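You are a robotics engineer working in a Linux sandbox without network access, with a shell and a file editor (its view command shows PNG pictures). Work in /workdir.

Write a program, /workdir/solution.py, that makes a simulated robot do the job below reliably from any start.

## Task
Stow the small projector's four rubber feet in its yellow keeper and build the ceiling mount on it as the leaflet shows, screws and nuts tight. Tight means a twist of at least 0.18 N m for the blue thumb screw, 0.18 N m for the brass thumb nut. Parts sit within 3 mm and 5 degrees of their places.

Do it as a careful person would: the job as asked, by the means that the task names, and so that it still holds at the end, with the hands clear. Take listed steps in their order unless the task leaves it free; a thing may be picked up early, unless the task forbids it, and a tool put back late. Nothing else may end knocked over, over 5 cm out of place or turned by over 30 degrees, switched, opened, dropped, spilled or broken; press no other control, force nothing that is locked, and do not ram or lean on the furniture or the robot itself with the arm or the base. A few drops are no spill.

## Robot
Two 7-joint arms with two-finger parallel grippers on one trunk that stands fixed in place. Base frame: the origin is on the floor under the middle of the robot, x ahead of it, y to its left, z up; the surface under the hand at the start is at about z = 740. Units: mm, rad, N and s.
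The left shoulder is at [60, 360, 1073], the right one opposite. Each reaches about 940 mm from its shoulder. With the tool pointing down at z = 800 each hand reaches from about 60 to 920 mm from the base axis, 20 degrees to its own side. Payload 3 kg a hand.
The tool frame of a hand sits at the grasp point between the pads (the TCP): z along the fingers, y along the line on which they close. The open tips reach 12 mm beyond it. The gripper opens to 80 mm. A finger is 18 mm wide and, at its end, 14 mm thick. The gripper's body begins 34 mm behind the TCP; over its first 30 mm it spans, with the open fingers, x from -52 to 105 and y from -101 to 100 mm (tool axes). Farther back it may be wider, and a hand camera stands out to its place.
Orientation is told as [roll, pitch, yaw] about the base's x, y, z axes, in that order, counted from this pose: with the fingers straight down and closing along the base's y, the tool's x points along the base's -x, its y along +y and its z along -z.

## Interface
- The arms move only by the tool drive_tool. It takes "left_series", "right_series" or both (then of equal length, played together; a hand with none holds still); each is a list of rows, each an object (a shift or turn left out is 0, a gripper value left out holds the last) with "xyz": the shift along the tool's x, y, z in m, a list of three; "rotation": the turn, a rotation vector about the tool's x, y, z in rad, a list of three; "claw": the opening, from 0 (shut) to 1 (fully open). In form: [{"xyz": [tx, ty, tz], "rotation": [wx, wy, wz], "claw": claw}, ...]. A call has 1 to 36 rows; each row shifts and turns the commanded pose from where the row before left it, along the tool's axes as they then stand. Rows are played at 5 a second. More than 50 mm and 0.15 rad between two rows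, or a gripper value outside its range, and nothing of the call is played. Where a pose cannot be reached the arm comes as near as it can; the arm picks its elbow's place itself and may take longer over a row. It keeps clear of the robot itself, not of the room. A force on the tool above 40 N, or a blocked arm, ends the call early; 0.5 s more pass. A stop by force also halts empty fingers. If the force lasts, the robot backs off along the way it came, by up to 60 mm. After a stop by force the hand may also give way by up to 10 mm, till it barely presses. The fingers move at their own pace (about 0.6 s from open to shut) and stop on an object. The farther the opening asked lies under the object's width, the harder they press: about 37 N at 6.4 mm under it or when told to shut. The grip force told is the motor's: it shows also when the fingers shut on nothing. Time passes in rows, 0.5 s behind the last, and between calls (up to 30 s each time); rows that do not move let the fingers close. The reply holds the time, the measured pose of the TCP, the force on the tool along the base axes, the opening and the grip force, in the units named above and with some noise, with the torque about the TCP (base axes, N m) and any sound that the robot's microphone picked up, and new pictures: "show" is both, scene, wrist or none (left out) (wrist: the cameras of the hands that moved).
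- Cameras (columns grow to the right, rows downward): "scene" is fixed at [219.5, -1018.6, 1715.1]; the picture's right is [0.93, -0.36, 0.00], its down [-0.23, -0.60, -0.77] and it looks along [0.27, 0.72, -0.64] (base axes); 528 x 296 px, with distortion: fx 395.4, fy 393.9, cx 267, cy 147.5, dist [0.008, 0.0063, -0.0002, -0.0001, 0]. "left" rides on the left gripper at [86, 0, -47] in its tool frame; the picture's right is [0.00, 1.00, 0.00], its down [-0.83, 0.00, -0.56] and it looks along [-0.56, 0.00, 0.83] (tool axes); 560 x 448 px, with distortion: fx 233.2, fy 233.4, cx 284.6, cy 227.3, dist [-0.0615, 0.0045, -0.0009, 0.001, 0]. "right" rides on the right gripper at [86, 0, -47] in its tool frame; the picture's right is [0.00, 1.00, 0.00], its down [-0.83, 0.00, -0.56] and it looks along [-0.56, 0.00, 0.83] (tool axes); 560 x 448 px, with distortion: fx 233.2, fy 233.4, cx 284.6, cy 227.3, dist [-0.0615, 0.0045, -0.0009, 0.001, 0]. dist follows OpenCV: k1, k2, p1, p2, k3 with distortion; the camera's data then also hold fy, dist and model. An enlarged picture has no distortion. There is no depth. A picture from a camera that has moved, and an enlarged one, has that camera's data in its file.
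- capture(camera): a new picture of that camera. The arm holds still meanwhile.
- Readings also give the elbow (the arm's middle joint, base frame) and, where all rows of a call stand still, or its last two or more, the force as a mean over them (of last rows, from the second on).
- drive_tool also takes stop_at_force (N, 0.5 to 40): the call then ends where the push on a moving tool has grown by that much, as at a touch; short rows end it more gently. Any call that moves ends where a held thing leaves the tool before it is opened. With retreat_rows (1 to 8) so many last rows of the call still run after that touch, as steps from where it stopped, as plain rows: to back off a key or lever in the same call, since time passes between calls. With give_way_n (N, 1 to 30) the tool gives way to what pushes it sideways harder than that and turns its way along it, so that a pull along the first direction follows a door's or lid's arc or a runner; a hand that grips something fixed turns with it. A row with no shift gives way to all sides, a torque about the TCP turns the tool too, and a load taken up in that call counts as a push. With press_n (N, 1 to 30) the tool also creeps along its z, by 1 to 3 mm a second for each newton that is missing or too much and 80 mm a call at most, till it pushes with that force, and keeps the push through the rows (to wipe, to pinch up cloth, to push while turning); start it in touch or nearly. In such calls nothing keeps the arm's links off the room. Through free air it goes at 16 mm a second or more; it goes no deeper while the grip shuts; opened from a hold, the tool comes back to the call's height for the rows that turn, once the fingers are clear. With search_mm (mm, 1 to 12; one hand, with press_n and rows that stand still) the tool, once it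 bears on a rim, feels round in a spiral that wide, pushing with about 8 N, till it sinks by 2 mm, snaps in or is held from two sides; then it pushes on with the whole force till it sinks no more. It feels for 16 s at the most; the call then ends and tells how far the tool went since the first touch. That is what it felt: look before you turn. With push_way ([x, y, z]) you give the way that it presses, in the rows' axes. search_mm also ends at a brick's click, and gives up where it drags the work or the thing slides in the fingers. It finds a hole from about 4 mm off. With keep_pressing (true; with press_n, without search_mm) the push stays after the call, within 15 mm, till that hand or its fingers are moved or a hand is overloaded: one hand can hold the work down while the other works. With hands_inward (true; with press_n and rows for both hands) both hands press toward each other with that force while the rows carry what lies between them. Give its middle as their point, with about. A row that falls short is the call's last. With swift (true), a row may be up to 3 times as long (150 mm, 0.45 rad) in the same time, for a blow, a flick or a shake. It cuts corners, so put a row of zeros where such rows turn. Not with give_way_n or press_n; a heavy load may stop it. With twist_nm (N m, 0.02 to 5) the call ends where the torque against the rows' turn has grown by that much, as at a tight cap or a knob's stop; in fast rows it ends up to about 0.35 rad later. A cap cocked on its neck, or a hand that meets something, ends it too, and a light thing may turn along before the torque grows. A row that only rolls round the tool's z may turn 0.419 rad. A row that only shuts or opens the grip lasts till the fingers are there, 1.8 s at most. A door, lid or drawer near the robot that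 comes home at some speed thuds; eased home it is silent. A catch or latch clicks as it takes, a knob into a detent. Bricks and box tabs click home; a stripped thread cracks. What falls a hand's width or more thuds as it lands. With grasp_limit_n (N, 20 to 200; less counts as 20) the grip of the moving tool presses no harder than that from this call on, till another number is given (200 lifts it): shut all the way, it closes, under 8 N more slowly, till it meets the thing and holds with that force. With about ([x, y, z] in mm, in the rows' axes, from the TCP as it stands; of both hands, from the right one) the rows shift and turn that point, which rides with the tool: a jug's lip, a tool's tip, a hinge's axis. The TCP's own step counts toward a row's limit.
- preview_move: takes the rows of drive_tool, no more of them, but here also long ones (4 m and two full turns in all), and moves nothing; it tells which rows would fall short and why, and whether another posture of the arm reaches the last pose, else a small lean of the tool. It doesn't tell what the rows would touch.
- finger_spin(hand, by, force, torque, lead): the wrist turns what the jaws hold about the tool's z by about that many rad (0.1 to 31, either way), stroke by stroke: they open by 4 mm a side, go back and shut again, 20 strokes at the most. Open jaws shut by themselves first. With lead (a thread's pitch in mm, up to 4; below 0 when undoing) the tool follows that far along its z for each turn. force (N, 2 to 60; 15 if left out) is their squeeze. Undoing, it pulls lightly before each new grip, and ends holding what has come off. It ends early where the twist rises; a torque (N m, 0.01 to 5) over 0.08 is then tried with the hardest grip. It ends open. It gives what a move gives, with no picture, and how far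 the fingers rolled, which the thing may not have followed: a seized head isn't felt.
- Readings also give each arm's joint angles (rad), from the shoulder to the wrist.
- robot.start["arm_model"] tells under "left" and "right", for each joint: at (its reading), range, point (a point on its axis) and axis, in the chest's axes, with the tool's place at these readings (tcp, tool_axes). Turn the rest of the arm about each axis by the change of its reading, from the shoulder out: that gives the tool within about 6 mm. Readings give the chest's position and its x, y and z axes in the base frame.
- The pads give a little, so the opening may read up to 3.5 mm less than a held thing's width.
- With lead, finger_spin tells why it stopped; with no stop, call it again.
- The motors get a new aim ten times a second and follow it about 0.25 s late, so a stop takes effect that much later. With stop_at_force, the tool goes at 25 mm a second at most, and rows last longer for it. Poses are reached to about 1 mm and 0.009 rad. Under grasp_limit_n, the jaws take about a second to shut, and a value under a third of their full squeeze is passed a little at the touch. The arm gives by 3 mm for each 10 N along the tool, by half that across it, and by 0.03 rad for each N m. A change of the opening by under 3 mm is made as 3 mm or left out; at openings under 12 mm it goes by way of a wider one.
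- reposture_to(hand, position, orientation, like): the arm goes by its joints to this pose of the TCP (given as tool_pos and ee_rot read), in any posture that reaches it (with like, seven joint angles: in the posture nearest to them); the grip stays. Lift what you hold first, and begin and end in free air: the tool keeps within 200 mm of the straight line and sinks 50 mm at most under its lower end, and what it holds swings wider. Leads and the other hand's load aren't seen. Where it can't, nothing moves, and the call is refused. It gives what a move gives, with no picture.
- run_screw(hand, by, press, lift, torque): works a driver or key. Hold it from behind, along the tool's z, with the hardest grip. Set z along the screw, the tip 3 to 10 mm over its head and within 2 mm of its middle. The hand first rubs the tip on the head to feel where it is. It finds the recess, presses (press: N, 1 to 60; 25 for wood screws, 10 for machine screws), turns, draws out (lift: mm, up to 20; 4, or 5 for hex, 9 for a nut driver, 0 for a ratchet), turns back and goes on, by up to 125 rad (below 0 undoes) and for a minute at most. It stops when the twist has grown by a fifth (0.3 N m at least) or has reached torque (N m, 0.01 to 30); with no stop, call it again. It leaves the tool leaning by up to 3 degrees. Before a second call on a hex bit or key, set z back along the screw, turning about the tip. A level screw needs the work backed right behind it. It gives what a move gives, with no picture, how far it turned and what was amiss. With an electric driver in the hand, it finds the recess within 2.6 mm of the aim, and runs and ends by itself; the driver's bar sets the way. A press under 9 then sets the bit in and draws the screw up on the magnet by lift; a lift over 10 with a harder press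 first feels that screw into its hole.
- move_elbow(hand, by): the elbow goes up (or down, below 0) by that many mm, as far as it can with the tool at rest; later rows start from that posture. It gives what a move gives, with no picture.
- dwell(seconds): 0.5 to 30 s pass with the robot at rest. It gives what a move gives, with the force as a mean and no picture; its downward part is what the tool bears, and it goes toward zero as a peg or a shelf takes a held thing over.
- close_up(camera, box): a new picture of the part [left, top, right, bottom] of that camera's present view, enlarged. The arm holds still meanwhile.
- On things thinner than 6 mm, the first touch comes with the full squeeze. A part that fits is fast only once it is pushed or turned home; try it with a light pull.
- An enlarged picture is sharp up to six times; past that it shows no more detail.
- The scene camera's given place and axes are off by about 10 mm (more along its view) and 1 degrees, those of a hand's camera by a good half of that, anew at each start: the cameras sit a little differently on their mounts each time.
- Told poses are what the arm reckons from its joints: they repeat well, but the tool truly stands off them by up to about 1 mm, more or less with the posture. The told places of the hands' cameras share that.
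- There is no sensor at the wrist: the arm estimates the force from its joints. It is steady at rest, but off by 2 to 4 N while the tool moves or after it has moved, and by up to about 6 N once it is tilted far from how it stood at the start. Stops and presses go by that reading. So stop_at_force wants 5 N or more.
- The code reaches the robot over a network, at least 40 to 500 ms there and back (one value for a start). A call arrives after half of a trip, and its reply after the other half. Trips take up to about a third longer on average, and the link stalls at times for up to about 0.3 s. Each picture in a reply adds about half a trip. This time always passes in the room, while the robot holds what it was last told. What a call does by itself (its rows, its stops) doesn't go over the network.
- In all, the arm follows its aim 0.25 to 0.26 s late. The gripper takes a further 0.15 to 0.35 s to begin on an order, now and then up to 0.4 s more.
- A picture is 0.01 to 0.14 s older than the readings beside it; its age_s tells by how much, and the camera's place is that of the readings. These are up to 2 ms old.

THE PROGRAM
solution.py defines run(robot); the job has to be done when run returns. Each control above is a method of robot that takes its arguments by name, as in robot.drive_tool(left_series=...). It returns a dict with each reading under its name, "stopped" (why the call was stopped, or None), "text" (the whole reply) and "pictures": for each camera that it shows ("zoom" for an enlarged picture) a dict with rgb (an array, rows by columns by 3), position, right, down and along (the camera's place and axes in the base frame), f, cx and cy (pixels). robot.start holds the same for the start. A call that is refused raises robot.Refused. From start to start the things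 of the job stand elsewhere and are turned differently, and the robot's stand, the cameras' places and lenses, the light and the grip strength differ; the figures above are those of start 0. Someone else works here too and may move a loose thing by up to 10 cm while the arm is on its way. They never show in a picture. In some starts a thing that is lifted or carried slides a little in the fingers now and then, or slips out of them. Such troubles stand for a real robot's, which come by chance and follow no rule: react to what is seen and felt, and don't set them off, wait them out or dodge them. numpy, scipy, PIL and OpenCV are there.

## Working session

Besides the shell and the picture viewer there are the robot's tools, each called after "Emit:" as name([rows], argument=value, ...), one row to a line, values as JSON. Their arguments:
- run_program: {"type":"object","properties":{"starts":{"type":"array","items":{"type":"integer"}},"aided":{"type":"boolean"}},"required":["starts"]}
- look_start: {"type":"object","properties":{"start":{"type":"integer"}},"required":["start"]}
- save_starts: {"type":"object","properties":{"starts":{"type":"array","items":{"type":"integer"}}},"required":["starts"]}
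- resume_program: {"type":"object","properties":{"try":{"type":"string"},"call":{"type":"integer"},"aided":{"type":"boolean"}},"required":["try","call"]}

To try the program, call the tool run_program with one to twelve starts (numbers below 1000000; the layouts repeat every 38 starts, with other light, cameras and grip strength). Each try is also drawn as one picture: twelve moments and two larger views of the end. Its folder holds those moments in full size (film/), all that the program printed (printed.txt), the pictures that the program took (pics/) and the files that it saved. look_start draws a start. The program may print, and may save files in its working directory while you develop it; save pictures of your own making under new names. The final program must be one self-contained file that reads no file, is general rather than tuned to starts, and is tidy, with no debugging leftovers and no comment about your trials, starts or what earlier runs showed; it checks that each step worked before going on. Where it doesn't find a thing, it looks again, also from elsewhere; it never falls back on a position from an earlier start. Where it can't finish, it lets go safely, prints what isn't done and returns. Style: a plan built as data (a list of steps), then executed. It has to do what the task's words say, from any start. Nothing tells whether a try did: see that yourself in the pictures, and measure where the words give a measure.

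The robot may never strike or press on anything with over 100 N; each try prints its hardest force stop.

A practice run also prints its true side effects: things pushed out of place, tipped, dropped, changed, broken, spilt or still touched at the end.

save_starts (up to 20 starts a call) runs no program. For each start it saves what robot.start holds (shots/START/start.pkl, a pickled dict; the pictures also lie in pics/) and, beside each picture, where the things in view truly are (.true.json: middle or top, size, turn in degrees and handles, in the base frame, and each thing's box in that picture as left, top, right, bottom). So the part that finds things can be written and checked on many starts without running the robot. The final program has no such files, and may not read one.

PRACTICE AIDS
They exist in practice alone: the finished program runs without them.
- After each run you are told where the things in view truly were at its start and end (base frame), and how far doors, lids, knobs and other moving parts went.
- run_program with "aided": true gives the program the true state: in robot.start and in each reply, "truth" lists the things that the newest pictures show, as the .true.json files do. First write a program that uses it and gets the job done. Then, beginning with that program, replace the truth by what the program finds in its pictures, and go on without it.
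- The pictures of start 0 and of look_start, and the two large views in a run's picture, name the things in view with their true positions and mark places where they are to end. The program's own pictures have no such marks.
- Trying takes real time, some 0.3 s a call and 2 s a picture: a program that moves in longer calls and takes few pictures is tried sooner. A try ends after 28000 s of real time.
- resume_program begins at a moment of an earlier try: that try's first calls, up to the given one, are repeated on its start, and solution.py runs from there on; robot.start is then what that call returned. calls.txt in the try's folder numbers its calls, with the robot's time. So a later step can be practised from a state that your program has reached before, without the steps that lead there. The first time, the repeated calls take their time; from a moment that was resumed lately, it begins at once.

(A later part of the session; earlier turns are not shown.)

```bash
cd /workdir && cat src/h_planner.py
```

```text
# ----------------------------------------------------------------------------------------------- planner

HOVER, LIFT = 70.0, 30.0
EASY_REACH = 765.0  # how far from its shoulder, seen from above, a hand still works well upright
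OUTPOSTS = [(x, y, 0) for x, y in SOCKETS] + [(0, -165, 0)]  # where on the projector it has to: the sockets, and before the pin
TRAIL = 92.0  # the radius at which the projector's friction on the table acts
DIRECT, STAGED, AWKWARD = range(3)  # routes in one go, by way of stops, and beginning with a spare grip
Transfer = namedtuple('Transfer', 'thing hand grip source site final')
Pull = namedtuple('Pull', 'hand grip poses')


def cheapest_route(costs, to_site):
    """The total cost and the legs (from, to, choice) of the best route, given the cost of each choice at each node.

    Node 0 is the start. The route ends at node 1 if that is a site, else at any other node.
    """
    to_go = np.full(len(costs), np.inf)
    to_go[1:2 if to_site else None] = 0.0
    for _ in range(3 * to_site):
        to_go[2:] = (costs[2:] + (costs + to_go[:, None]).min(0)).min(1) + 3.0
    total, node, legs = (costs[0] + costs + to_go[:, None]).min(), 0, []
    while np.isfinite(total) and to_go[node] > 0:
        legs.append((node, *np.unravel_index((costs[node] + costs + to_go[:, None]).argmin(), costs.shape)))
        node = legs[-1][1]
    return total, legs


class Planner:
    """Finds grips, stops on the way and paths that are within reach and clear of the scene."""

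    def __init__(self, scene, hands):
        self.scene, self.hands = scene, hands
        self.shunned = []  # tool poses with which something went wrong

    @contextmanager
    def trying(self, tool):
        try:
            yield
        except Setback:
            self.shunned.append(tool)
            raise

    # grips and routes

    def chances(self, grips, poses, solids, roll=0.6):
        """The cost (hands x poses x grips) of having the jaws round a thing at each of some poses."""
        tools = (poses[:, None] @ np.array([grip.tool for grip in grips])).reshape(-1, 4, 4)
        lean, rolled = np.arccos(np.clip(-tools[:, 2, 2], -1, 1)), np.abs(tools[:, 2, 1])
        cost = np.tile([grip.cost for grip in grips], len(poses)) + 0.6 * lean ** 2 + 4 * rolled ** 2
        for tool in self.shunned:
            cost += 1.5 * np.exp(-(((tools - tool)[:, :3] / [0.9, 0.9, 0.9, 40]) ** 2).sum((1, 2)))
        opened, shut = np.array([[finger_balls(grip.opening), finger_balls(grip.width)] for grip in grips]).swapaxes(0, 1)
        live = np.flatnonzero((lean < 1.62) & (rolled < roll))
        for spheres, least, easy in ((PALM[::9], 4, 4), (PALM, 4, 16), (opened, 0.7, 3), (shut, 0.7, 2)):
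            room = solids.room(carried(tools[live], spheres if spheres.ndim == 2 else spheres[live % len(spheres)]), easy)
            cost[live] += 1.5 * ((easy - room) / easy) ** 2
            live = live[room >= least]
        costs = np.full((2, len(tools)), np.inf)
        for k, hand in enumerate(self.hands if len(live) else []):
            joints, strain = hand.arm.postures(tools[live])
            reached = np.isfinite(strain)
            room = solids.room(hand.arm.balls(joints[reached]), 10)
            costs[k, live[reached]] = np.where(room >= 10, cost[live[reached]] + strain[reached], np.inf)
        return costs.reshape(2, len(poses), -1)

    def can_grip(self, thing, solids):
        kind = thing.kind
        return any(np.isfinite(self.chances(grips, thing.pose @ kind.turns, solids)).any() for grips in (kind.grips, kind.spares))

    def stops(self, kind, solids, on_projector):
        """Poses where a thing can be set down, to be gripped anew or to be out of the way."""
        scene = self.scene
        free = scene.free[scene.free[:, 2] > 0.8 * kind.radius]
        spots = np.c_[free[:, :2], np.full(len(free), scene.table + 15)]
        room = Solids(solids.poses[1:], solids.sizes[1:]).distance(spots)
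        merit = np.minimum(room, 110 + kind.radius) - 0.08 * np.hypot(spots[:, 0] - 520, spots[:, 1])
        places = []
        while len(places) < 7 and merit.max(initial=-np.inf) > -np.inf:
            best = spots[merit.argmax()]
            merit[np.linalg.norm(spots - best, axis=1) < 90] = -np.inf
            places += [(shift(best[0], best[1], scene.table), kind.rests)]
        if on_projector and kind in (NUT, SPACER, FOOT, POST, DISC):
            tops = [(0, 0, PLATEAU)] + [(x, y, DECK) for x, y in ((-45, 86), (0, 86), (45, 86), (-110, 0), (110, 0)) if kind.round]
            places += [(scene.projector.pose @ shift(*top), kind.rests[:1]) for top in tops]
        found = []
        for place, rests in places:
            for rest in rests:
                count = 1 if kind.round and abs(rest[2, 2]) > 0.99 else 6 if kind is DISC else 12
                found += [place @ turn(Z, k * np.pi / 6) @ rest for k in range(count)]
        found = np.reshape(found, (-1, 4, 4))
        return found[solids.room(carried(shift(z=7) @ found, kind.balls), 6) >= 6]

    def choose(self, things, seat, keep_off=Solids()):
        """The best way to begin bringing one of the things to a seat (or just elsewhere, without one)."""
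        site, found = seat and self.scene.site(seat), []
        for effort, enough in [(DIRECT, 0), (STAGED, 6), (AWKWARD, 12)][not seat:]:
            for thing in things:
                if min([cost for cost, _ in found], default=np.inf) > enough:
                    found += self.route(thing, site, effort, keep_off)
        if not found:
            raise Blocked(f'no way is found to move the {things[0].kind.name}')
        return min(found, key=lambda way: way[0])[1]

    def route(self, thing, site, effort, keep_off):
        """The cost and the first leg of the best route from a thing's pose to the site."""
        kind, solids = thing.kind, self.scene.solids(thing)
        holder = next((hand for hand in self.hands if hand.load is thing), None)
        poses, extra = [pose @ kind.turns for pose in [thing.pose] + ([site.pose] if site else [])], []
        if holder:
            extra = [holder.grip._replace(tool=inverse(holder.hold))]
        elif effort == AWKWARD:
            cost = self.chances(kind.spares, poses[0], solids).min((0, 1))
            extra = [kind.spares[k] for k in np.argsort(cost)[:min(30, np.isfinite(cost).sum())]]
        grips = kind.grips + extra
        costs = [self.chances(grips, each, solids) for each in poses]
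        if holder:
            costs[0][:] = np.inf
            costs[0][self.hands.index(holder), 0, -1] = 0
        if site:
            costs[1][..., [grip.spare for grip in grips]] = np.inf
        if not all(np.isfinite(each).any() for each in costs):
            return []
        stops = [] if effort == DIRECT else self.stops(kind, solids + keep_off, bool(site))
        if len(stops):
            stops = stops[:, None] @ kind.turns[::2 if kind.round else 1]
            poses += list(stops)
            costs += np.split(self.chances(grips, stops.reshape(-1, 4, 4), solids, 0.4), len(stops), 1)
        covered = solids.room(carried(frame(np.outer([0.3, 0.6, 1], LIFT * Z)) @ thing.pose, kind.balls), 0).min() < -1
        best = np.array([each.min(1).ravel() for each in costs])
        for _ in range(120):
            total, legs = cheapest_route(best, bool(site))
            transfers = []
            for first, last, choice in legs:
                k, g = divmod(choice, len(grips))
                turns = [costs[node][k, :, g].argmin() for node in (first, last)]
                source, target, final = poses[first][turns[0]], poses[last][turns[1]], bool(site) and last == 1
                end = site._replace(pose=target) if final else Site(target, -Z, 2.0, [])
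                transfers.append(Transfer(thing, self.hands[k], grips[g], source, end, final))
                flaw = self.flaw(transfers[-1], held=bool(holder) and first == 0)
                if flaw is not None:
                    node = (first, last)[flaw]
                    costs[node][k, turns[flaw], g] = np.inf
                    best[node, choice] = costs[node][k, :, g].min()
                    break
            else:
                return [(total + 6 * covered, transfers[0])] if legs else []
        return []

    def flaw(self, transfer, held):
        """Which end of a transfer (0 or 1) the hand cannot come up to, if any."""
        end = 0
        with suppress(Blocked):
            if not held:
                self.hover(transfer.hand, transfer.source @ transfer.grip.tool, transfer.thing, transfer.grip.opening)
            end = 1
            self.hover(transfer.hand, transfer.site.pose @ transfer.grip.tool, transfer.thing, transfer.grip.opening)
            self.outlook(transfer, inverse(transfer.grip.tool), quick=True)
            return None
        return end

    def in_place(self, thing, grips, poses, roll=0):
        """The best hand, grip and pose for working on a seated thing; the hand can roll on by so many poses each way."""
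        costs = self.chances(grips, poses, self.scene.solids(thing))
        costs = np.max([np.roll(costs, k, 1) for k in range(-roll, roll + 1)], 0)
        costs += np.array([np.linalg.norm(hand.pose[:3, 3] - thing.middle) / 600 for hand in self.hands])[:, None, None]
        if not np.isfinite(costs.min()):
            raise Blocked(f'the {thing.kind.name} cannot be reached from above')
        k, variant, g = np.unravel_index(costs.argmin(), costs.shape)
        return self.hands[k], grips[g], poses[variant]

    def along_axis(self, thing):
        poses = frame(self.scene.site(thing.seat).pose[:3, 3]) @ SPINS
        return self.in_place(thing, [grip for grip in thing.kind.grips if grip.square], poses, 3 * bool(thing.seat.pitch))

    def across_leg(self, screw):
        arm = self.scene.anchor(screw.seat.clamps)
        pose = self.scene.site(arm.seat).pose
        return self.in_place(arm, LEG_GRIPS[np.sign(apply(inverse(pose), screw.middle)[1])], pose[None])

    # making room

    def make_room(self, things, need, deep=True):
        """A transfer or a pull that leads towards need(thing) no longer being blocked for one of the things."""
        scene = self.scene

        def possible(thing, without, pose=None):
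            with scene.supposing([other for other in without if other is not thing], pose), suppress(Blocked):
                return bool(need(thing))
            return False

        for thing in things:
            near = [other for other in scene.loose() if other is not thing
                    and (thing.gap_to(other) < 170 or other in scene.riders())]
            if near and possible(thing, near):
                for other in sorted(near, key=thing.gap_to, reverse=True):
                    if len(near) > 1 and possible(thing, [each for each in near if each is not other]):
                        near.remove(other)
                with suppress(Blocked):
                    return self.set_aside(near, Solids(), deep)
        if not deep:
            raise Blocked(f'the {things[0].kind.name} is hemmed in')
        return self.drag(lambda pose: any(possible(thing, scene.loose(), pose) for thing in things))

    def set_aside(self, things, keep_off, deep=True, far=False):
        """A move towards having one of the things elsewhere: deep allows clearing others away, far even a pull."""
        try:
            return self.choose(things, None, keep_off)
        except Blocked:
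            if not deep:
                raise
        return self.make_room(things, lambda thing: self.choose([thing], None, keep_off), deep=far)

    def stretch(self, pose):
        """How far the hands have to reach for the work on the projector if it has this pose."""
        shoulders = np.array([hand.arm.shoulder for hand in self.hands])
        return np.linalg.norm((apply(pose, OUTPOSTS)[:, None] - shoulders)[..., :2], axis=-1).min(1).max()

    def pulls(self):
        """Straight pulls on a socket: each with its cost, the socket, the projector's poses and the loose things in its way."""
        scene, start = self.scene, self.scene.projector.pose
        others = [thing for thing in scene.things if thing is not scene.projector and thing not in scene.riders()]
        for k, socket in enumerate(np.c_[SOCKETS, np.zeros(4)]):
            for angle in rad(np.arange(-100, 101, 20)):
                step, poses = 10 * rotation(Z, angle) @ unit(start[:3, :3] @ socket), [start]
                for _ in range(18):
                    lever, pivot = poses[-1][:3, :3] @ socket, apply(poses[-1], socket)
                    spin = np.cross(lever, step)[2] / (TRAIL ** 2 + lever @ lever)
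                    poses.append(frame(pivot + step) @ turn(Z, spin) @ frame(-pivot) @ poses[-1])
                flanks = carried(np.array(poses), FLANKS)
                gaps = np.array([thing.solids.room(flanks, 10) for thing in others])
                hit = np.maximum.accumulate(gaps < gaps[:, :1] - 1.5, axis=1)
                for n in range(2, len(poses), 2):
                    swept = [thing for thing, flag in zip(others, hit[:, n]) if flag]
                    if not all(thing.kind.grips for thing in swept) or not scene.over_table(flanks[n], 10).all():
                        break
                    strain = max(self.stretch(poses[n]) - EASY_REACH, 0) / 12
                    yield n / 10 + len(swept) + 3 * apart(start, poses[n])[1] + strain, k, poses[:n + 1], swept

    def drag(self, good):
        """The next move towards having the projector at a pose that is good: a pull, or clearing its way."""
        scene, stuck = self.scene, []
        for _, socket, poses, swept in sorted(self.pulls(), key=lambda pull: pull[0]):
            if any(set(things) <= set(swept) for things in stuck) or not good(poses[-1]):
                continue
            costs = 0
            for pose in poses[0], poses[-1]:
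                with scene.supposing(swept, pose):
                    costs = costs + self.chances(SOCKET_GRIPS[socket], pose[None], scene.solids())[:, 0]
            for k, g in zip(*np.unravel_index(np.argsort(costs, axis=None)[:8], costs.shape)):
                hand, grip = self.hands[k], SOCKET_GRIPS[socket][g]
                if not np.isfinite(costs[k, g]) or self.follow(
                        hand, hand.arm.posture(poses[0] @ grip.tool), [pose @ grip.tool for pose in poses]) is None:
                    continue
                if not swept:
                    return Pull(hand, grip, poses)
                with suppress(Blocked):
                    return self.set_aside(swept, sum((PROJECTOR.shape.solids.moved(pose) for pose in poses[::-4]), Solids()))
                stuck.append(swept)
                break
        raise Blocked('no way is found to make room')

    # paths

    def room(self, hand, joints, solids, gap, load=None, most=30.0):
        """The narrowest gap to the scene for each posture of an arm, with a load (kind and hold) if it has one."""
        tools = hand.arm.tool(joints)
        spheres = [carried(tools, np.vstack([PALM, finger_balls(gap)])), hand.arm.balls(joints)]
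        if load:
            spheres.append(carried(tools @ load[1], load[0].balls))
        return solids.room(np.hstack(spheres), most)

    def require_room(self, hand, tool, thing):
        """Make sure that the hand, as it is, can go on to a tool pose and touches nothing there but the thing."""
        joints = self.follow(hand, hand.joints, [tool])
        if joints is None or self.room(hand, joints, self.scene.solids(thing), hand.gap)[0] < -0.8:
            raise Blocked(f'there is no room for the hand at the {thing.kind.name}')

    def lift(self, thing):
        """The straight move that gets a thing clear of what it lies on or sticks in."""
        ways = LIFT * np.array([Z, 2 * Z] + [2 * thing.pose[:3, 2]] * (thing.kind is PIN and thing in self.scene.riders()))
        return ways[self.scene.solids(thing).room(carried(frame(ways) @ thing.pose, thing.kind.balls), 5).argmax()]

    def follow(self, hand, joints, poses):
        """Postures near the given one for some poses, or None where one is out of reach."""
        found, cost = hand.arm.postures(np.array(poses), joints, 2.0)
        return found if np.isfinite(cost).all() and np.abs(found - joints).max() < 1.3 else None

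    def paths(self, hand, goal):
        """Lists of postures, the simplest first, that lead the hand to the goal posture with room to spare."""
        solids = self.scene.solids(hand.load) + self.scene.unknown
        load = hand.load and (hand.load.kind, hand.hold)
        start = hand.joints
        ends = self.room(hand, np.array([start, goal]), solids, hand.gap, load)

        def raised(joints, height):
            pose = hand.arm.tool(joints)
            rise = self.scene.table + height - pose[2, 3]
            if rise < 25:
                return []
            inward = unit((hand.arm.shoulder - pose[:3, 3]) * [1, 1, 0])
            found, cost = hand.arm.postures(frame(rise * Z + inward * [[0], [0.3 * rise], [rise]]) @ pose, joints, 1.0)
            return list(found[np.isfinite(cost)][:1])

        def ways():
            yield []
            for height in (170, 250, 340):
                up, down = raised(start, height), raised(goal, height)
                yield from (down, up, up + down)
            middle = np.r_[hand.home[:6], (start[6] + goal[6]) / 2]
            for between_them in (raised((start + goal) / 2, 400), [middle], [np.r_[middle[:6], start[6]], middle]):
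                yield up + between_them + down

        narrow = []
        for way in ways():
            way = self.subdivided(hand, [start] + way + [goal])
            joints = np.vstack([np.linspace(a, b, 2 + int(np.abs(b - a).max() / 0.04)) for a, b in zip(way, way[1:])])
            places = hand.arm.tool(joints)[:, :3, 3]
            wanted = np.minimum(25, np.minimum(ends[0] - 1 + 0.25 * np.linalg.norm(places - places[0], axis=1),
                                               ends[1] - 1 + 0.25 * np.linalg.norm(places - places[-1], axis=1)))
            room = self.room(hand, joints, solids, hand.gap, load)
            if (room >= wanted).all():
                yield way[1:]
            elif (room >= np.minimum(wanted, 5)).all():
                narrow.append(way[1:])
        yield from narrow

    def subdivided(self, hand, way):
        """The same path with more postures where the tool would stray far from a straight line."""
        if len(way) > 2:
            return self.subdivided(hand, way[:2]) + self.subdivided(hand, way[1:])[1:]
        places = hand.arm.tool(np.linspace(*way, 9))[:, :3, 3]
        stray = np.linalg.norm(places - np.linspace(places[0], places[-1], 9), axis=1).max()
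        if stray < 150 and places[:, 2].min() > places[[0, -1], 2].min() - 35 and np.abs(way[1] - way[0]).max() < 2.6:
            return way
        return self.subdivided(hand, [way[0], (way[0] + way[1]) / 2, way[1]])

    def hover(self, hand, tool, thing=None, opening=0.0):
        """The posture from which the hand goes straight on to a tool pose; with a thing, that line has to be clear."""
        way = self.follow(hand, hand.arm.posture(tool), [tool @ shift(z=-back) for back in np.linspace(HOVER, 10, 5)])
        if way is None or thing and self.room(hand, way, self.scene.solids(thing), opening).min() < 0.5:
            raise Blocked('no clear way down')
        return way[0]

    def outlook(self, transfer, hold, quick=False):
        """A posture near the transfer's site from which the camera sees its marks and the hand goes straight on."""
        thing, hand, site, gap = transfer.thing, transfer.hand, transfer.site, transfer.grip.width
        solids = self.scene.solids(thing)
        first = frame(-(site.depth + 8) * site.way) @ site.pose @ inverse(hold)
        offsets = [(up, back, side) for up in (15, 40, 70) for back in (0, 50, 100) for side in (0, 50, 100)]
        poses = np.array([shift(z=up) @ first @ shift(x=-side, z=-back) for up, back, side in offsets])
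        found, cost = hand.arm.postures(poses, hand.arm.posture(site.pose @ inverse(hold)), 1.0)
        cost = cost + np.linalg.norm(poses[:, :3, 3] - first[:3, 3], axis=1) / 40
        for mark in [] if quick else site.marks:
            ring = np.c_[circle(*mark[:2], 8)[::9], np.full(8, mark[2])]
            for k in np.flatnonzero(np.isfinite(cost)):
                camera = poses[k] @ hand.mount
                hiding = hand_solids(gap).moved(poses[k]) + thing.kind.shape.solids.moved(poses[k] @ hold)
                local = apply(inverse(camera), ring)
                seen = (hiding + solids.near(camera[:3, 3], 250)).hits(camera[:3, 3], ring) > 0.9
                cost[k] += 15 * (1 - (seen & (np.abs(local[:, :2]) < local[:, 2:] * [0.95, 0.75]).all(1)).mean())
        for k in np.argsort(cost)[:np.isfinite(cost).sum()]:
            way = self.follow(hand, found[k], [between(poses[k], first, share) for share in (0, 0.25, 0.5, 0.75, 1)])
            if way is not None and (self.room(hand, way, solids, gap, (thing.kind, hold)) > [8, 4, 3, 2, 0]).all():
                return found[k]
        raise Blocked('no clear way in')

    def viewpoints(self, hand, point, distances, count, avoid):
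        """Postures, as unlike as can be, from which the hand's camera faces a point."""
        options = [(yaw, pitch, back) for yaw in range(-180, 180, 30) for pitch in (10, 35, 55) for back in distances]
        facing = frame(axes=DOWN @ hand.mount[:3, :3])
        level = np.arccos(hand.mount[2, 2])
        cameras = np.array([frame(point) @ turn(Z, rad(yaw)) @ turn(Y, level - rad(pitch)) @ facing @ shift(z=-back)
                            for yaw, pitch, back in options])
        joints, cost = hand.arm.postures(cameras @ inverse(hand.mount))
        solids = self.scene.solids(hand.load)
        usable = (cost < 2.5) & (self.room(hand, joints, solids + self.scene.unknown + avoid, 80) > 12)
        hidden = [solids.hits(camera[:3, 3], point[None] + 10 * Z)[0] < 0.9 for camera in cameras]
        traits = np.c_[cameras[:, :3, :3].reshape(-1, 9), np.array(options)[:, 2] / 110]
        merit, cost, chosen = np.where(usable, 9 - cost, -np.inf), np.where(usable, 0.2 * cost + hidden, 0), []
        while len(chosen) < min(count, usable.sum()):
            chosen.append((merit - cost).argmax())
            merit = np.minimum(merit, np.linalg.norm(traits - traits[chosen[-1]], axis=1))
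            merit[chosen[-1]] = -np.inf
        return [joints[k] for k in sorted(chosen, key=lambda k: joints[k, 6])]
```

```bash
cd /workdir && cat src/k_work.py; cat dev/h.py
```

```text
# -------------------------------------------------------------------------------------------------- work

TIGHT = 0.18  # N m, for screws and nuts alike
STROKE = 1.25  # how far the wrist rolls at a time to turn them
PATIENCE = 24  # how many moves and searches one step may take


class Worker(Scout):
    """Carries out the steps of a plan: picks, puts, presses and screws, and checks each result."""

    def __init__(self, robot, seats):
        super().__init__(robot)
        self.seats = seats
        self.finished = set()  # the steps without a seat that are done
        self.tries = Counter()
        self.sunk = Counter()  # how far the part in each seat has been screwed down

    def is_done(self, step):
        if not step.seat:
            return step in self.finished
        thing = self.scene.anchor(step.seat)
        return bool(thing) and (thing.fast or {'place': True, 'align': thing.aligned}.get(step.action, False))

    def execute(self, plan):
        """Work on the first step that is not done, thinking it over after each setback, until none is left."""
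        lost, trouble = None, 'there is no headway'
        while step := next((step for step in plan if not self.is_done(step)), None):
            if not self.tries[step]:
                self.planner.shunned.clear()
            elif self.tries[step] >= PATIENCE:
                raise Setback(trouble)
            self.tries[step] += 1
            try:
                if lost:
                    self.refind(lost)
                    lost = None
                elif getattr(self, step.action)(step):
                    self.finished.add(step)
            except Setback as setback:
                lost, trouble = self.dropped() or setback.thing, str(setback)

    @property
    def held(self):
        return [hand.load for hand in self.hands if hand.load]

    def dropped(self):
        """The thing that has left the jaws unasked, if one has."""
        for hand in self.hands:
            if hand.load:
                hand.call('dwell', seconds=1.0)
                if hand.empty:
                    thing, hand.load = hand.load, None
                    return thing

    def withdraw(self):
        """Put down what is held and take both hands out of the way."""
        for _ in range(3):
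            with suppress(Setback):
                self.dropped()
                if self.held:
                    self.perform(self.planner.choose(self.held, None))
        for hand in self.hands:
            with suppress(Setback):
                self.follow_path(hand, hand.home)

    # the actions of the plan; those without a seat tell when they have finished

    def find_things(self, step):
        self.survey(stray=40 * (self.tries[step] > 1))
        return True

    def draw_near(self, step):
        """Drag the projector if some of the work on it would be out of reach."""
        stretch = self.planner.stretch
        enough = max(stretch(self.scene.projector.pose) - 20, EASY_REACH + 12)
        if self.held:
            return self.perform(self.planner.choose(self.held, None))
        if stretch(self.scene.projector.pose) < EASY_REACH + 20 or self.tries[step] > PATIENCE / 2:
            return True
        try:
            move = self.planner.drag(lambda pose: stretch(pose) < enough)
        except Blocked:
            return True
        self.perform(move)

    def gather(self, step):
        """Fetch the parts that the assembly would put out of reach later on."""
        scene = self.scene
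        later = sum((seat.kind.shape.solids.moved(scene.projector.pose @ seat.pose) for seat in self.seats
                     if seat.kind not in (POST, PIN)), scene.solids(*scene.loose()))
        parts = self.held or [thing for thing in scene.loose()
                              if thing not in scene.riders() and not self.planner.can_grip(thing, later)]
        if not parts or self.tries[step] > PATIENCE / 2:
            return True
        try:
            move = self.planner.set_aside(parts, Solids(), far=not self.held)
        except Blocked:
            return True
        self.perform(move)

    def place(self, step):
        """Take a part one leg of its way to a seat, or make room for that."""
        scene, seat = self.scene, step.seat
        if not scene.loose(seat.kind):
            self.search(seat.kind)
        intruders = [thing for thing in scene.intruders(seat) if thing not in self.held]
        parts = self.held or intruders or scene.loose(seat.kind)
        if not parts:
            self.tries[step] += PATIENCE // 3
            raise Setback(f'no {seat.kind.name} is to be found')
        if not self.held and parts[0].kind is seat.kind and scene.sits(parts[0], seat):
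            parts[0].seat = seat
        elif parts[0].kind is not seat.kind or len(intruders + self.held) > 1 or any(hand.askew for hand in self.hands):
            self.perform(self.planner.set_aside(parts, Solids()))
        else:
            try:
                move = self.planner.choose(parts, seat)
            except Blocked:
                move = self.way_out(parts, lambda thing: self.planner.choose([thing], seat))
            self.perform(move, seat)

    def press(self, step):
        self.work_on(step, self.planner.along_axis, self.press_home)

    def align(self, step):
        self.work_on(step, self.planner.across_leg, self.centre_arm)

    def tighten(self, step):
        self.work_on(step, self.planner.along_axis, self.screw_down)

    def inspect(self, _):
        """Look the assembly over from all round, for the parts that nothing holds down."""
        scene = self.scene
        views = self.circle_round(apply(scene.projector.pose, [0, -30, 120]), 110, (280,), 5)
        if not self.refit(scene.projector, views, 4.0, LEVEL):
            raise Lost(scene.projector)
        for thing in scene.all(FOOT) + scene.all(POST) + scene.all(PIN):
            seen = self.refit(thing, views, 5.0, LYING)
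            if seen is False or seen and not scene.sits(thing, thing.seat):
                raise Lost(thing, 'has left its place')
        return True

    # picking and putting

    def way_out(self, things, need):
        return self.planner.choose(self.held, None) if self.held else self.planner.make_room(things, need)

    def perform(self, move, seat=None):
        """Carry out a pull, or a transfer to a stop or into a seat."""
        if isinstance(move, Pull):
            with self.planner.trying(move.poses[0] @ move.grip.tool):
                return self.pull(move)
        if not move.hand.load:
            with self.planner.trying(move.source @ move.grip.tool):
                self.pick(move)
        with self.planner.trying(move.site.pose @ move.grip.tool):
            self.travel(move.hand, self.planner.outlook(move, move.hand.hold))
            if move.final:
                self.install(move, seat)
            else:
                self.put_down(move)

    def hover_over(self, hand, pose, grip):
        self.travel(hand, self.planner.hover(hand, pose @ grip.tool))
        hand.grip = grip
        hand.jaws(grip.opening)

    def close_in(self, hand, tool, thing):
        """Bring the open jaws straight on to a tool pose round a thing."""
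        lowest = (carried(tool[None], finger_balls(hand.gap))[0] @ [0, 0, 1, -1]).min()
        tool = shift(z=max(0, self.scene.table + 1.2 - lowest)) @ tool
        self.planner.require_room(hand, tool, thing)
        stopped = hand.move(tool @ shift(z=-26), step=8, stop_at_force=11) or hand.move(tool, step=5, stop_at_force=7)
        if stopped and apart(hand.pose, tool)[0] > 2.5:
            hand.move(tool @ shift(z=-HOVER))
            raise Lost(thing, 'or something else was in the way of the fingers')

    def grasp(self, hand, pose, thing):
        self.close_in(hand, pose @ hand.grip.tool, thing)
        hand.jaws(0)
        if not hand.fits:
            self.release(hand)
            raise Lost(thing, 'was not between the jaws as planned')

    def release(self, hand):
        hand.load = None
        hand.jaws(max(hand.grip.opening, hand.gap + 6))
        self.back_off(hand)

    def back_off(self, hand):
        hand.move(hand.pose @ shift(z=-HOVER), step=18, rest=1)

    def pick(self, transfer):
        thing, hand, grip = transfer[:3]
        thing.pose = transfer.source
        self.hover_over(hand, thing.pose, grip)
        self.sight(hand, thing, 7.0)
        self.grasp(hand, thing.pose, thing)
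        start = hand.pose
        hand.load, hand.hold = thing, inverse(start) @ thing.pose
        hand.hold[1, 3] = inverse(grip.tool)[1, 3]
        thing.fast = thing.aligned = False
        if hand.move(frame(self.planner.lift(thing)) @ start, step=5, rest=1, stop_at_force=32 if thing.kind is FOOT else 14):
            hand.call('dwell', seconds=1.0)
            if not hand.empty:
                hand.move(start, step=3, stop_at_force=25)
                self.release(hand)
            raise Lost(thing, 'could not be lifted')
        self.measure_hold(hand)

    def lower(self, hand, site):
        """Take the load along the site's way until it touches or is a little beyond; tells whether it has touched."""
        def tool(height):
            return frame(-height * site.way) @ site.pose @ inverse(hand.hold)

        stopped = hand.move(tool(site.depth + 8), tool(site.depth + 3), step=8, stop_at_force=11)
        if stopped:
            raise Setback(f'the {hand.side} arm was stopped: {stopped}')
        return hand.move(tool(-2.0), step=2.0, stop_at_force=7)

    def put_down(self, transfer):
        thing, hand = transfer[:2]
        spot, projector = transfer.site.pose[:3, 3], self.scene.projector
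        if spot[2] > self.scene.table + DECK - 5 and self.refit(projector, [hand.look(spot, 150)], 4.0, LEVEL) is False:
            raise Lost(projector)
        self.measure_hold(hand)
        self.lower(hand, transfer.site)
        self.release(hand)
        self.sight(hand, thing, 16.0)

    def install(self, transfer, seat):
        """Put the load into its seat, as far as it goes without turning or hard pressing."""
        thing, hand = transfer[:2]
        variant = inverse(self.scene.site(seat).pose) @ transfer.site.pose
        site = self.measure_site(hand, seat)
        short = seat.tight + seat.slide
        site = site._replace(pose=frame(-short * site.way) @ site.pose @ variant, depth=seat.depth - short)
        self.measure_hold(hand)
        if hand.askew:
            raise Setback(f'the {thing.kind.name} has twisted in the jaws')
        self.planner.require_room(hand, site.pose @ inverse(hand.hold), thing)

        def left():
            return (site.pose[:3, 3] - thing.pose[:3, 3]) @ site.way

        try:
            if not self.lower(hand, site):
                self.measure_projector(hand, site.marks[:1])
            elif left() > seat.slack and not hand.empty:
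                hand.press(site.way, 10, search_mm=3)
            if left() > seat.slack:
                raise Setback(f'the {thing.kind.name} did not go in')
        except Setback:
            hand.move(frame(min(left() - site.depth - 12, 0) * site.way) @ hand.pose, step=6)
            raise
        self.release(hand)
        self.sunk[seat] = 0.0
        self.measure_seated(hand, thing, seat)

    def pull(self, pull):
        """Drag the projector by one of its sockets."""
        hand, grip, poses = pull
        projector = self.scene.projector
        self.hover_over(hand, projector.pose, grip)
        self.measure_projector(hand, [apply(projector.pose, grip.tool[:3, 3])])
        self.grasp(hand, projector.pose, projector)
        hold = inverse(poses[0]) @ hand.pose
        hand.move(*(pose @ hold for pose in poses[1:]), step=5)
        self.scene.place(projector, poses[-1] @ inverse(poses[0]) @ projector.pose)
        self.release(hand)
        self.locate_projector()

    # fastening

    def work_on(self, step, access, means):
        """Work on a seated part by some means, or make room for that."""
        thing = self.scene.anchor(step.seat)
        try:
            hand, grip, pose = access(thing)
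        except Blocked:
            return self.perform(self.way_out([thing], access))
        with self.planner.trying(pose @ grip.tool):
            means(hand, grip, pose, thing)

    def press_home(self, hand, grip, pose, thing):
        """Press on a part's top with the shut fingertips."""
        if hand.pose[2, 2] > -0.999 or np.linalg.norm((hand.pose - pose)[:2, 3]) > 10 or self.planner.shunned:
            self.hover_over(hand, pose, grip)
            self.measure_seated(hand, thing, thing.seat)
        top = thing.solids.bounds()[1][:, 2].max()
        above = frame(np.r_[self.scene.site(thing.seat).pose[:2, 3], top + TIP + 5], hand.pose[:3, :3])
        hand.jaws(0)
        hand.move(above, step=20)
        hand.press(-Z, 30)
        thing.fast = hand.reading('ft_force')[2] > 26 and hand.pose[2, 3] > above[2, 3] - 15
        hand.move(above @ shift(z=-HOVER), step=15, rest=1)
        hand.jaws(grip.opening)
        self.measure_seated(hand, thing, thing.seat)

    def centre_arm(self, hand, grip, pose, screw):
        """Pinch an arm's leg where it belongs, so that its end drops round the spacer's step if it has ridden up."""
        arm = self.scene.anchor(screw.seat.clamps)
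        self.hover_over(hand, pose, grip)
        self.measure_projector(hand, [screw.pose[:3, 3]])
        self.grasp(hand, self.scene.projector.pose @ arm.seat.pose, arm)
        self.release(hand)
        if self.offset_under(hand, arm, screw) > 1.8 and len(self.planner.shunned) < 2:
            raise Setback('the mount arm does not lie flat on its spacer')
        screw.aligned = True

    def screw_down(self, hand, grip, pose, thing):
        """Turn a part stroke by stroke with the hardest grip, until the twist that it bears is measured to be enough."""
        seat, grip = thing.seat, grip._replace(tool=grip.tool @ turn(Z, -STROKE / 2))
        self.hover_over(hand, pose, grip)
        self.measure_seated(hand, thing, seat)
        self.close_in(hand, frame(thing.pose[:3, 3], pose[:3, :3]) @ grip.tool, thing)
        lead, idle, twists = seat.pitch * STROKE / (2 * np.pi), [], []
        try:
            for depth in self.sunk[seat] + lead * np.arange(1, seat.tight / lead + 14):
                readings = 6 if twists else 1  # once the twist seems to rise, it is read often
                feed = lead * (depth < seat.tight) / readings
                twists += [hand.roll(thing, STROKE / readings, True, feed) for _ in range(readings)]
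                idle.append(hand.roll(thing, -STROKE, False))
                if np.mean(twists[-readings:]) - np.mean(idle + [0]) < 0.7 * TIGHT:
                    self.sunk[seat], twists = depth, []
                elif len(twists) > 12 and np.mean(twists[-12:]) - np.mean(idle) >= TIGHT:
                    thing.fast = self.sunk[seat] > seat.tight - 1.5
                    break
            if twists and not thing.fast:
                for angle in (STROKE, -STROKE) * 4:
                    hand.roll(thing, angle, shut=angle < 0)
                self.sunk[seat], thing.aligned = self.sunk[seat] - 4 * lead, False
                raise Setback(f'the {thing.kind.name} jammed')
        finally:
            hand.jaws(grip.opening)
            self.back_off(hand)
        self.measure_seated(hand, thing, seat)
SEATS=lambda plan:[s.seat for s in plan if s.action=='place']
import pickle,time,os,glob,traceback,sys
np.set_printoptions(precision=2,suppress=True,linewidth=170)
LOG=dict(n=0,calls=0,f=0,s=0); EVENTS=[]; WK=[]
KINDS={k.name:k for k in list(globals().values()) if isinstance(k,Kind)}
_print=print; _out=open('log.txt','w')
def print(*a,loud=False):
    _print(*a,file=_out,flush=True)
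    if loud: _print(*a,flush=True)
def slim(v): return dict(jpg=cv2.imencode('.jpg',v.rgb,[1,95,cv2.IMWRITE_JPEG_SAMPLING_FACTOR,cv2.IMWRITE_JPEG_SAMPLING_FACTOR_444])[1],f=v.focal,cx=v.centre[0],cy=v.centre[1],pose=v.pose,hand=(v.hand.poses,v.hand.sizes),wood=v.wood)
_refit=Scout.refit; _fit=fit; LAST=[]
def fit(*a,**k):
    r=_fit(*a,**k); LAST.append(r); del LAST[:-50]; return r
def refit(self,thing,views,*a,**k):
    old=thing.pose; del LAST[:]; ok=_refit(self,thing,views,*a,**k); LOG['n']+=1; P=thing.kind is PROJECTOR; b=self.scene.solids(thing,*[t for t in self.scene.things if t.seat and P])
    best=max(LAST,key=evidence) if LAST else Fit(old,0,0,0); d=apply(best.pose,thing.kind.middle)-apply(old,thing.kind.middle); who=sys._getframe(1).f_code.co_name
    print('  fit#%d %s %s %s sup %s n %d d'%(LOG['n'],who,thing.kind.name,{True:'ok',False:'FAIL',None:'UNCLEAR'}[ok],'/'.join(dict.fromkeys('%.2f'%f.support for f in (LAST[0],best))),best.count),d,'rot %.1f'%np.degrees(twist_between(thing.kind,old,best.pose)))
    os.makedirs('fits',exist_ok=True)
    pickle.dump(dict(parts=[(t.kind.name,inverse(thing.pose)@t.pose) for t in self.scene.things if t.seat and P],kind=thing.kind.name,old=old,new=best.pose,views=[slim(v) for v in views if v][:6],blockers=(b.poses,b.sizes),a=a,k=k,who=who,ok=ok),open('fits/%d.pkl'%LOG['n'],'wb'))
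    return ok
Scout.refit=refit
def dump(sc): return dict(table=sc.table,free=sc.free,outline=sc.outline,things=[(t.kind.name,t.pose,t.seat and t.seat.name,t.fast+2*t.aligned) for t in sc.things])
_find=find; SEEN={}
def find(kind,count,views,scene,region,random):
    t=time.process_time(); r=_find(kind,count,views,scene,region,random); LOG['f']+=1; os.makedirs('finds',exist_ok=True)
    if SEEN.get('v') is not views[0]: SEEN.update(v=views[0],n=LOG['f']); pickle.dump([slim(v) for v in views],open('finds/v%d.pkl'%LOG['f'],'wb'))
    pickle.dump(dict(kind=kind.name,count=count,views=SEEN['n'],scene=dump(scene),region=region,found=[(m,t.pose) for m,t in r]),open('finds/%d.pkl'%LOG['f'],'wb'))
    print('  find#%d %s x%d %dv %.0fs'%(LOG['f'],kind.name,count,len(views),time.process_time()-t),' '.join('%.2f(%d,%d,%d %d°)'%(m,*t.middle,np.degrees(np.arccos(np.clip(t.pose[2,2],-1,1)))) for m,t in r[:count+1])); return r
_cal=calibrate
def calibrate(*a):
    r=_cal(*a); print('  calibrated',len(a[2]),r[2],to_twist(r[0])*[1,1,1,57,57,57],r[1][:3,3],'%.2f'%np.degrees(heading(r[1]))); return r
_call=Hand.call
def call(self,control,**a):
    try: r=_call(self,control,**a); LOG['calls']+=1
    except Setback as e:
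        print('   REFUSED after %d'%LOG['calls'],e,self.side,self.joints,'->',np.array(a.get('like',0))); raise
    if r.get('stopped') and 'as much as was asked' not in r['stopped'] and control!='finger_spin': print('   [%d %s STOP: %s]'%(LOG['calls'],control,r['stopped'][:200]),self.reading('ft_force'))
    T=[l for l in r['text'].split('\n') if not l.startswith(('left_','right_','chest','t:','stopped','stops so far'))]
    if control=='finger_spin': print('   spin[%d] %.1f rad z %.2f'%(LOG['calls'],r['fingers rolled'],self.pose[2,3]),self.reading('ft_force'),r['stopped'],' | '.join(l for l in T if not l.startswith(('fingers','strokes'))))
    elif 'search_mm' in a or 'ound' in ' '.join(T): print('   TEXT[%d]'%LOG['calls'],' | '.join(T)[:400])
    elif 'press_n' in a: print('   pressed z %.2f'%self.pose[2,3],self.reading('ft_force'))
    return r
Hand.call=call
def snapshot(w): return dict(readings={k:v for k,v in w.hands[0].readings.items() if k!='pictures'},mounts=[x.mount for x in w.hands],**dump(w.scene),shunned=list(w.planner.shunned),
    loads=[h.load and h.load in w.scene.things and (w.scene.things.index(h.load),tuple(h.grip),h.hold) for h in w.hands])
_dropped=Worker.dropped
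def dropped(self):
    e=sys.exc_info()[1]
    if e:
        LOG['s']+=1; pickle.dump(snapshot(self),open('sb%d.pkl'%LOG['s'],'wb')); where=[f.name for f in traceback.extract_tb(e.__traceback__) if f.name not in('execute','perform','wrapped','trying','work_on')]
        print(' SETBACK sb%d call %d: %s'%(LOG['s'],LOG['calls'],e),'@','>'.join(where)); EVENTS.append('%d:%s'%(LOG.get('k',0),str(e).replace('the ','')[:60]))
    return _dropped(self)
Worker.dropped=dropped
def wrap_method(cls,name,before=None,after=None):
    f=getattr(cls,name)
    def wrapped(self,*a,**k):
        if before: before(self,*a,**k)
        r=f(self,*a,**k)
        if after: after(self,r,*a,**k)
        return r
    setattr(cls,name,wrapped)
lean=lambda p:int(np.degrees(np.arccos(np.clip(-p[2,2],-1,1))))
def b_perform(w,m,seat=None):
    if isinstance(m,Pull): print(' PULL',m.hand.side,m.poses[0][:3,3],'->',m.poses[-1][:3,3],'%.0f deg'%np.degrees(apart(m.poses[0],m.poses[-1])[1]),'cpu %.0f'%time.process_time()); EVENTS.append('pull')
    else: print(' transfer',m.thing.kind.name,m.hand.side,m.thing.middle.round(),'->',m.site.pose[:3,3].round(),'final' if m.final else 'STOP','lean',[lean(p@m.grip.tool) for p in (m.source,m.site.pose)],'w',m.grip.width,'SPARE'*m.grip.spare,'cpu %.0f'%time.process_time())
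wrap_method(Worker,'perform',b_perform)
wrap_method(Worker,'grasp',None,lambda w,r,h,g,t:print('   gap',h.gap))
wrap_method(Worker,'lower',None,lambda w,r,h,s:print('   lowered','touch' if r else 'NO TOUCH',(h.load.pose[:3,3]-s.pose[:3,3]),h.reading('ft_force')))
wrap_method(Scout,'locate_projector',None,lambda w,r:print('   projector moved by %.1f'%r))
TW=[]
SUB=[]
def a_stroke(h,r,thing,angle,shut,feed=0):
    if shut: SUB.append(r)
    elif SUB: TW.append('%s%d/%d'%('*'*(len(SUB)>1),100*np.mean(SUB),100*r)); del SUB[:]
wrap_method(Hand,'roll',None,a_stroke)
wrap_method(Scout,'offset_under',None,lambda w,r,*a:print('   arm offset %.2f'%r))
def a_back(w,h):
    if TW: print('   strokes',len(TW),*TW,h.reading('ft_force')); del TW[:]
wrap_method(Worker,'back_off',a_back)
_sits=Scene.sits
def sits(sc,t,seat):
    r=_sits(sc,t,seat); s=sc.site(seat); off=t.middle-apply(s.pose,t.kind.middle); m='   sits %s out %.2f aside %.2f angle %.1f'%(bool(r),-off@s.way,np.linalg.norm(np.cross(off,s.way)),np.degrees(twist_between(t.kind,t.pose,s.pose)))
    if m!=LOG.get('m'): print(m)
    LOG['m']=m; return r
Scene.sits=sits
def save(w,k):
    h=w.hands[0]; h.call('dwell',seconds=0.5);
    st=dict(k=k,log=dict(LOG),model=h.readings['arm_model'],**snapshot(w)); st['log']['pics']={s:p for s,p in LOG['pics'].items() if s!='scene'}
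    pickle.dump(st,open('ck%d.pkl'%k,'wb'))
    print('== checkpoint step',k,'call',LOG['calls'],'t',h.readings['t'],'cpu %.0f'%time.process_time())
def rebuild(w,st,plan):
    sc=w.scene; sc.table,sc.free,sc.outline=st['table'],st['free'],st['outline']; sc.things=[]
    for n,p,s,f in st['things']:
        t=Thing(KINDS[n],p); t.seat=next((x.seat for x in plan if x.seat and x.seat.name==s),None); t.fast=bool(f&1); t.aligned=f>1; sc.things.append(t)
    for x,m in zip(w.hands,st['mounts']): x.mount=m
def restore(robot,plan):
    if robot.start['t']<1: LOG['pics']=robot.start['pictures']; return Worker(robot,SEATS(plan))
    st=pickle.load(open(open('/workdir/dev/from.txt').read().strip(),'rb')); LOG.update(st['log']); robot.start['arm_model']=st['model']; robot.start['pictures']=LOG['pics']; w=Worker(robot,SEATS(plan))
    rebuild(w,st,plan); w.finished={s for s in plan[:st['k']] if not s.seat}; w.sunk.update({x.seat:x.seat.tight for x in w.scene.things if x.fast}); return w
LASTSTEP=99; HOOK=None; MAXTRIES=12; MAXEVENTS=16
class Enough(Exception): pass
def run(robot):
    plan=build_plan(); w=restore(robot,plan); WK.append(w)
    def b_step(w,step):
        k=plan.index(step)
        if k!=LOG.get('k'):
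            LOG['k']=k
            if k and not w.held and not os.path.exists('ck%d.pkl'%k): save(w,k)
            if k>=LASTSTEP: raise Enough()
            print('STEP',k,step.action,step.seat.name if step.seat else '')
        if HOOK: HOOK(w,k,plan)
        if w.tries[step]>MAXTRIES or len(EVENTS)>MAXEVENTS: raise Enough()
    LOG.pop('k',None)
    for a in {s.action for s in plan}: wrap_method(Worker,a,b_step)
    try:
        try: w.execute(plan); end='DONE'
        except Setback as e: end='GAVE UP at %d: %s'%(LOG['k'],e)
        except Enough: end='ENOUGH at %s'%LOG['k']
        w.withdraw()
    except Exception as e: end='CRASH at %s %r'%(LOG.get('k'),e); print(traceback.format_exc())
    print(end,'t %.0f cpu %.0f'%(w.hands[0].readings['t'],time.process_time()),'|',' | '.join(EVENTS[:8]),'(%d events)'%len(EVENTS),loud=True)
```

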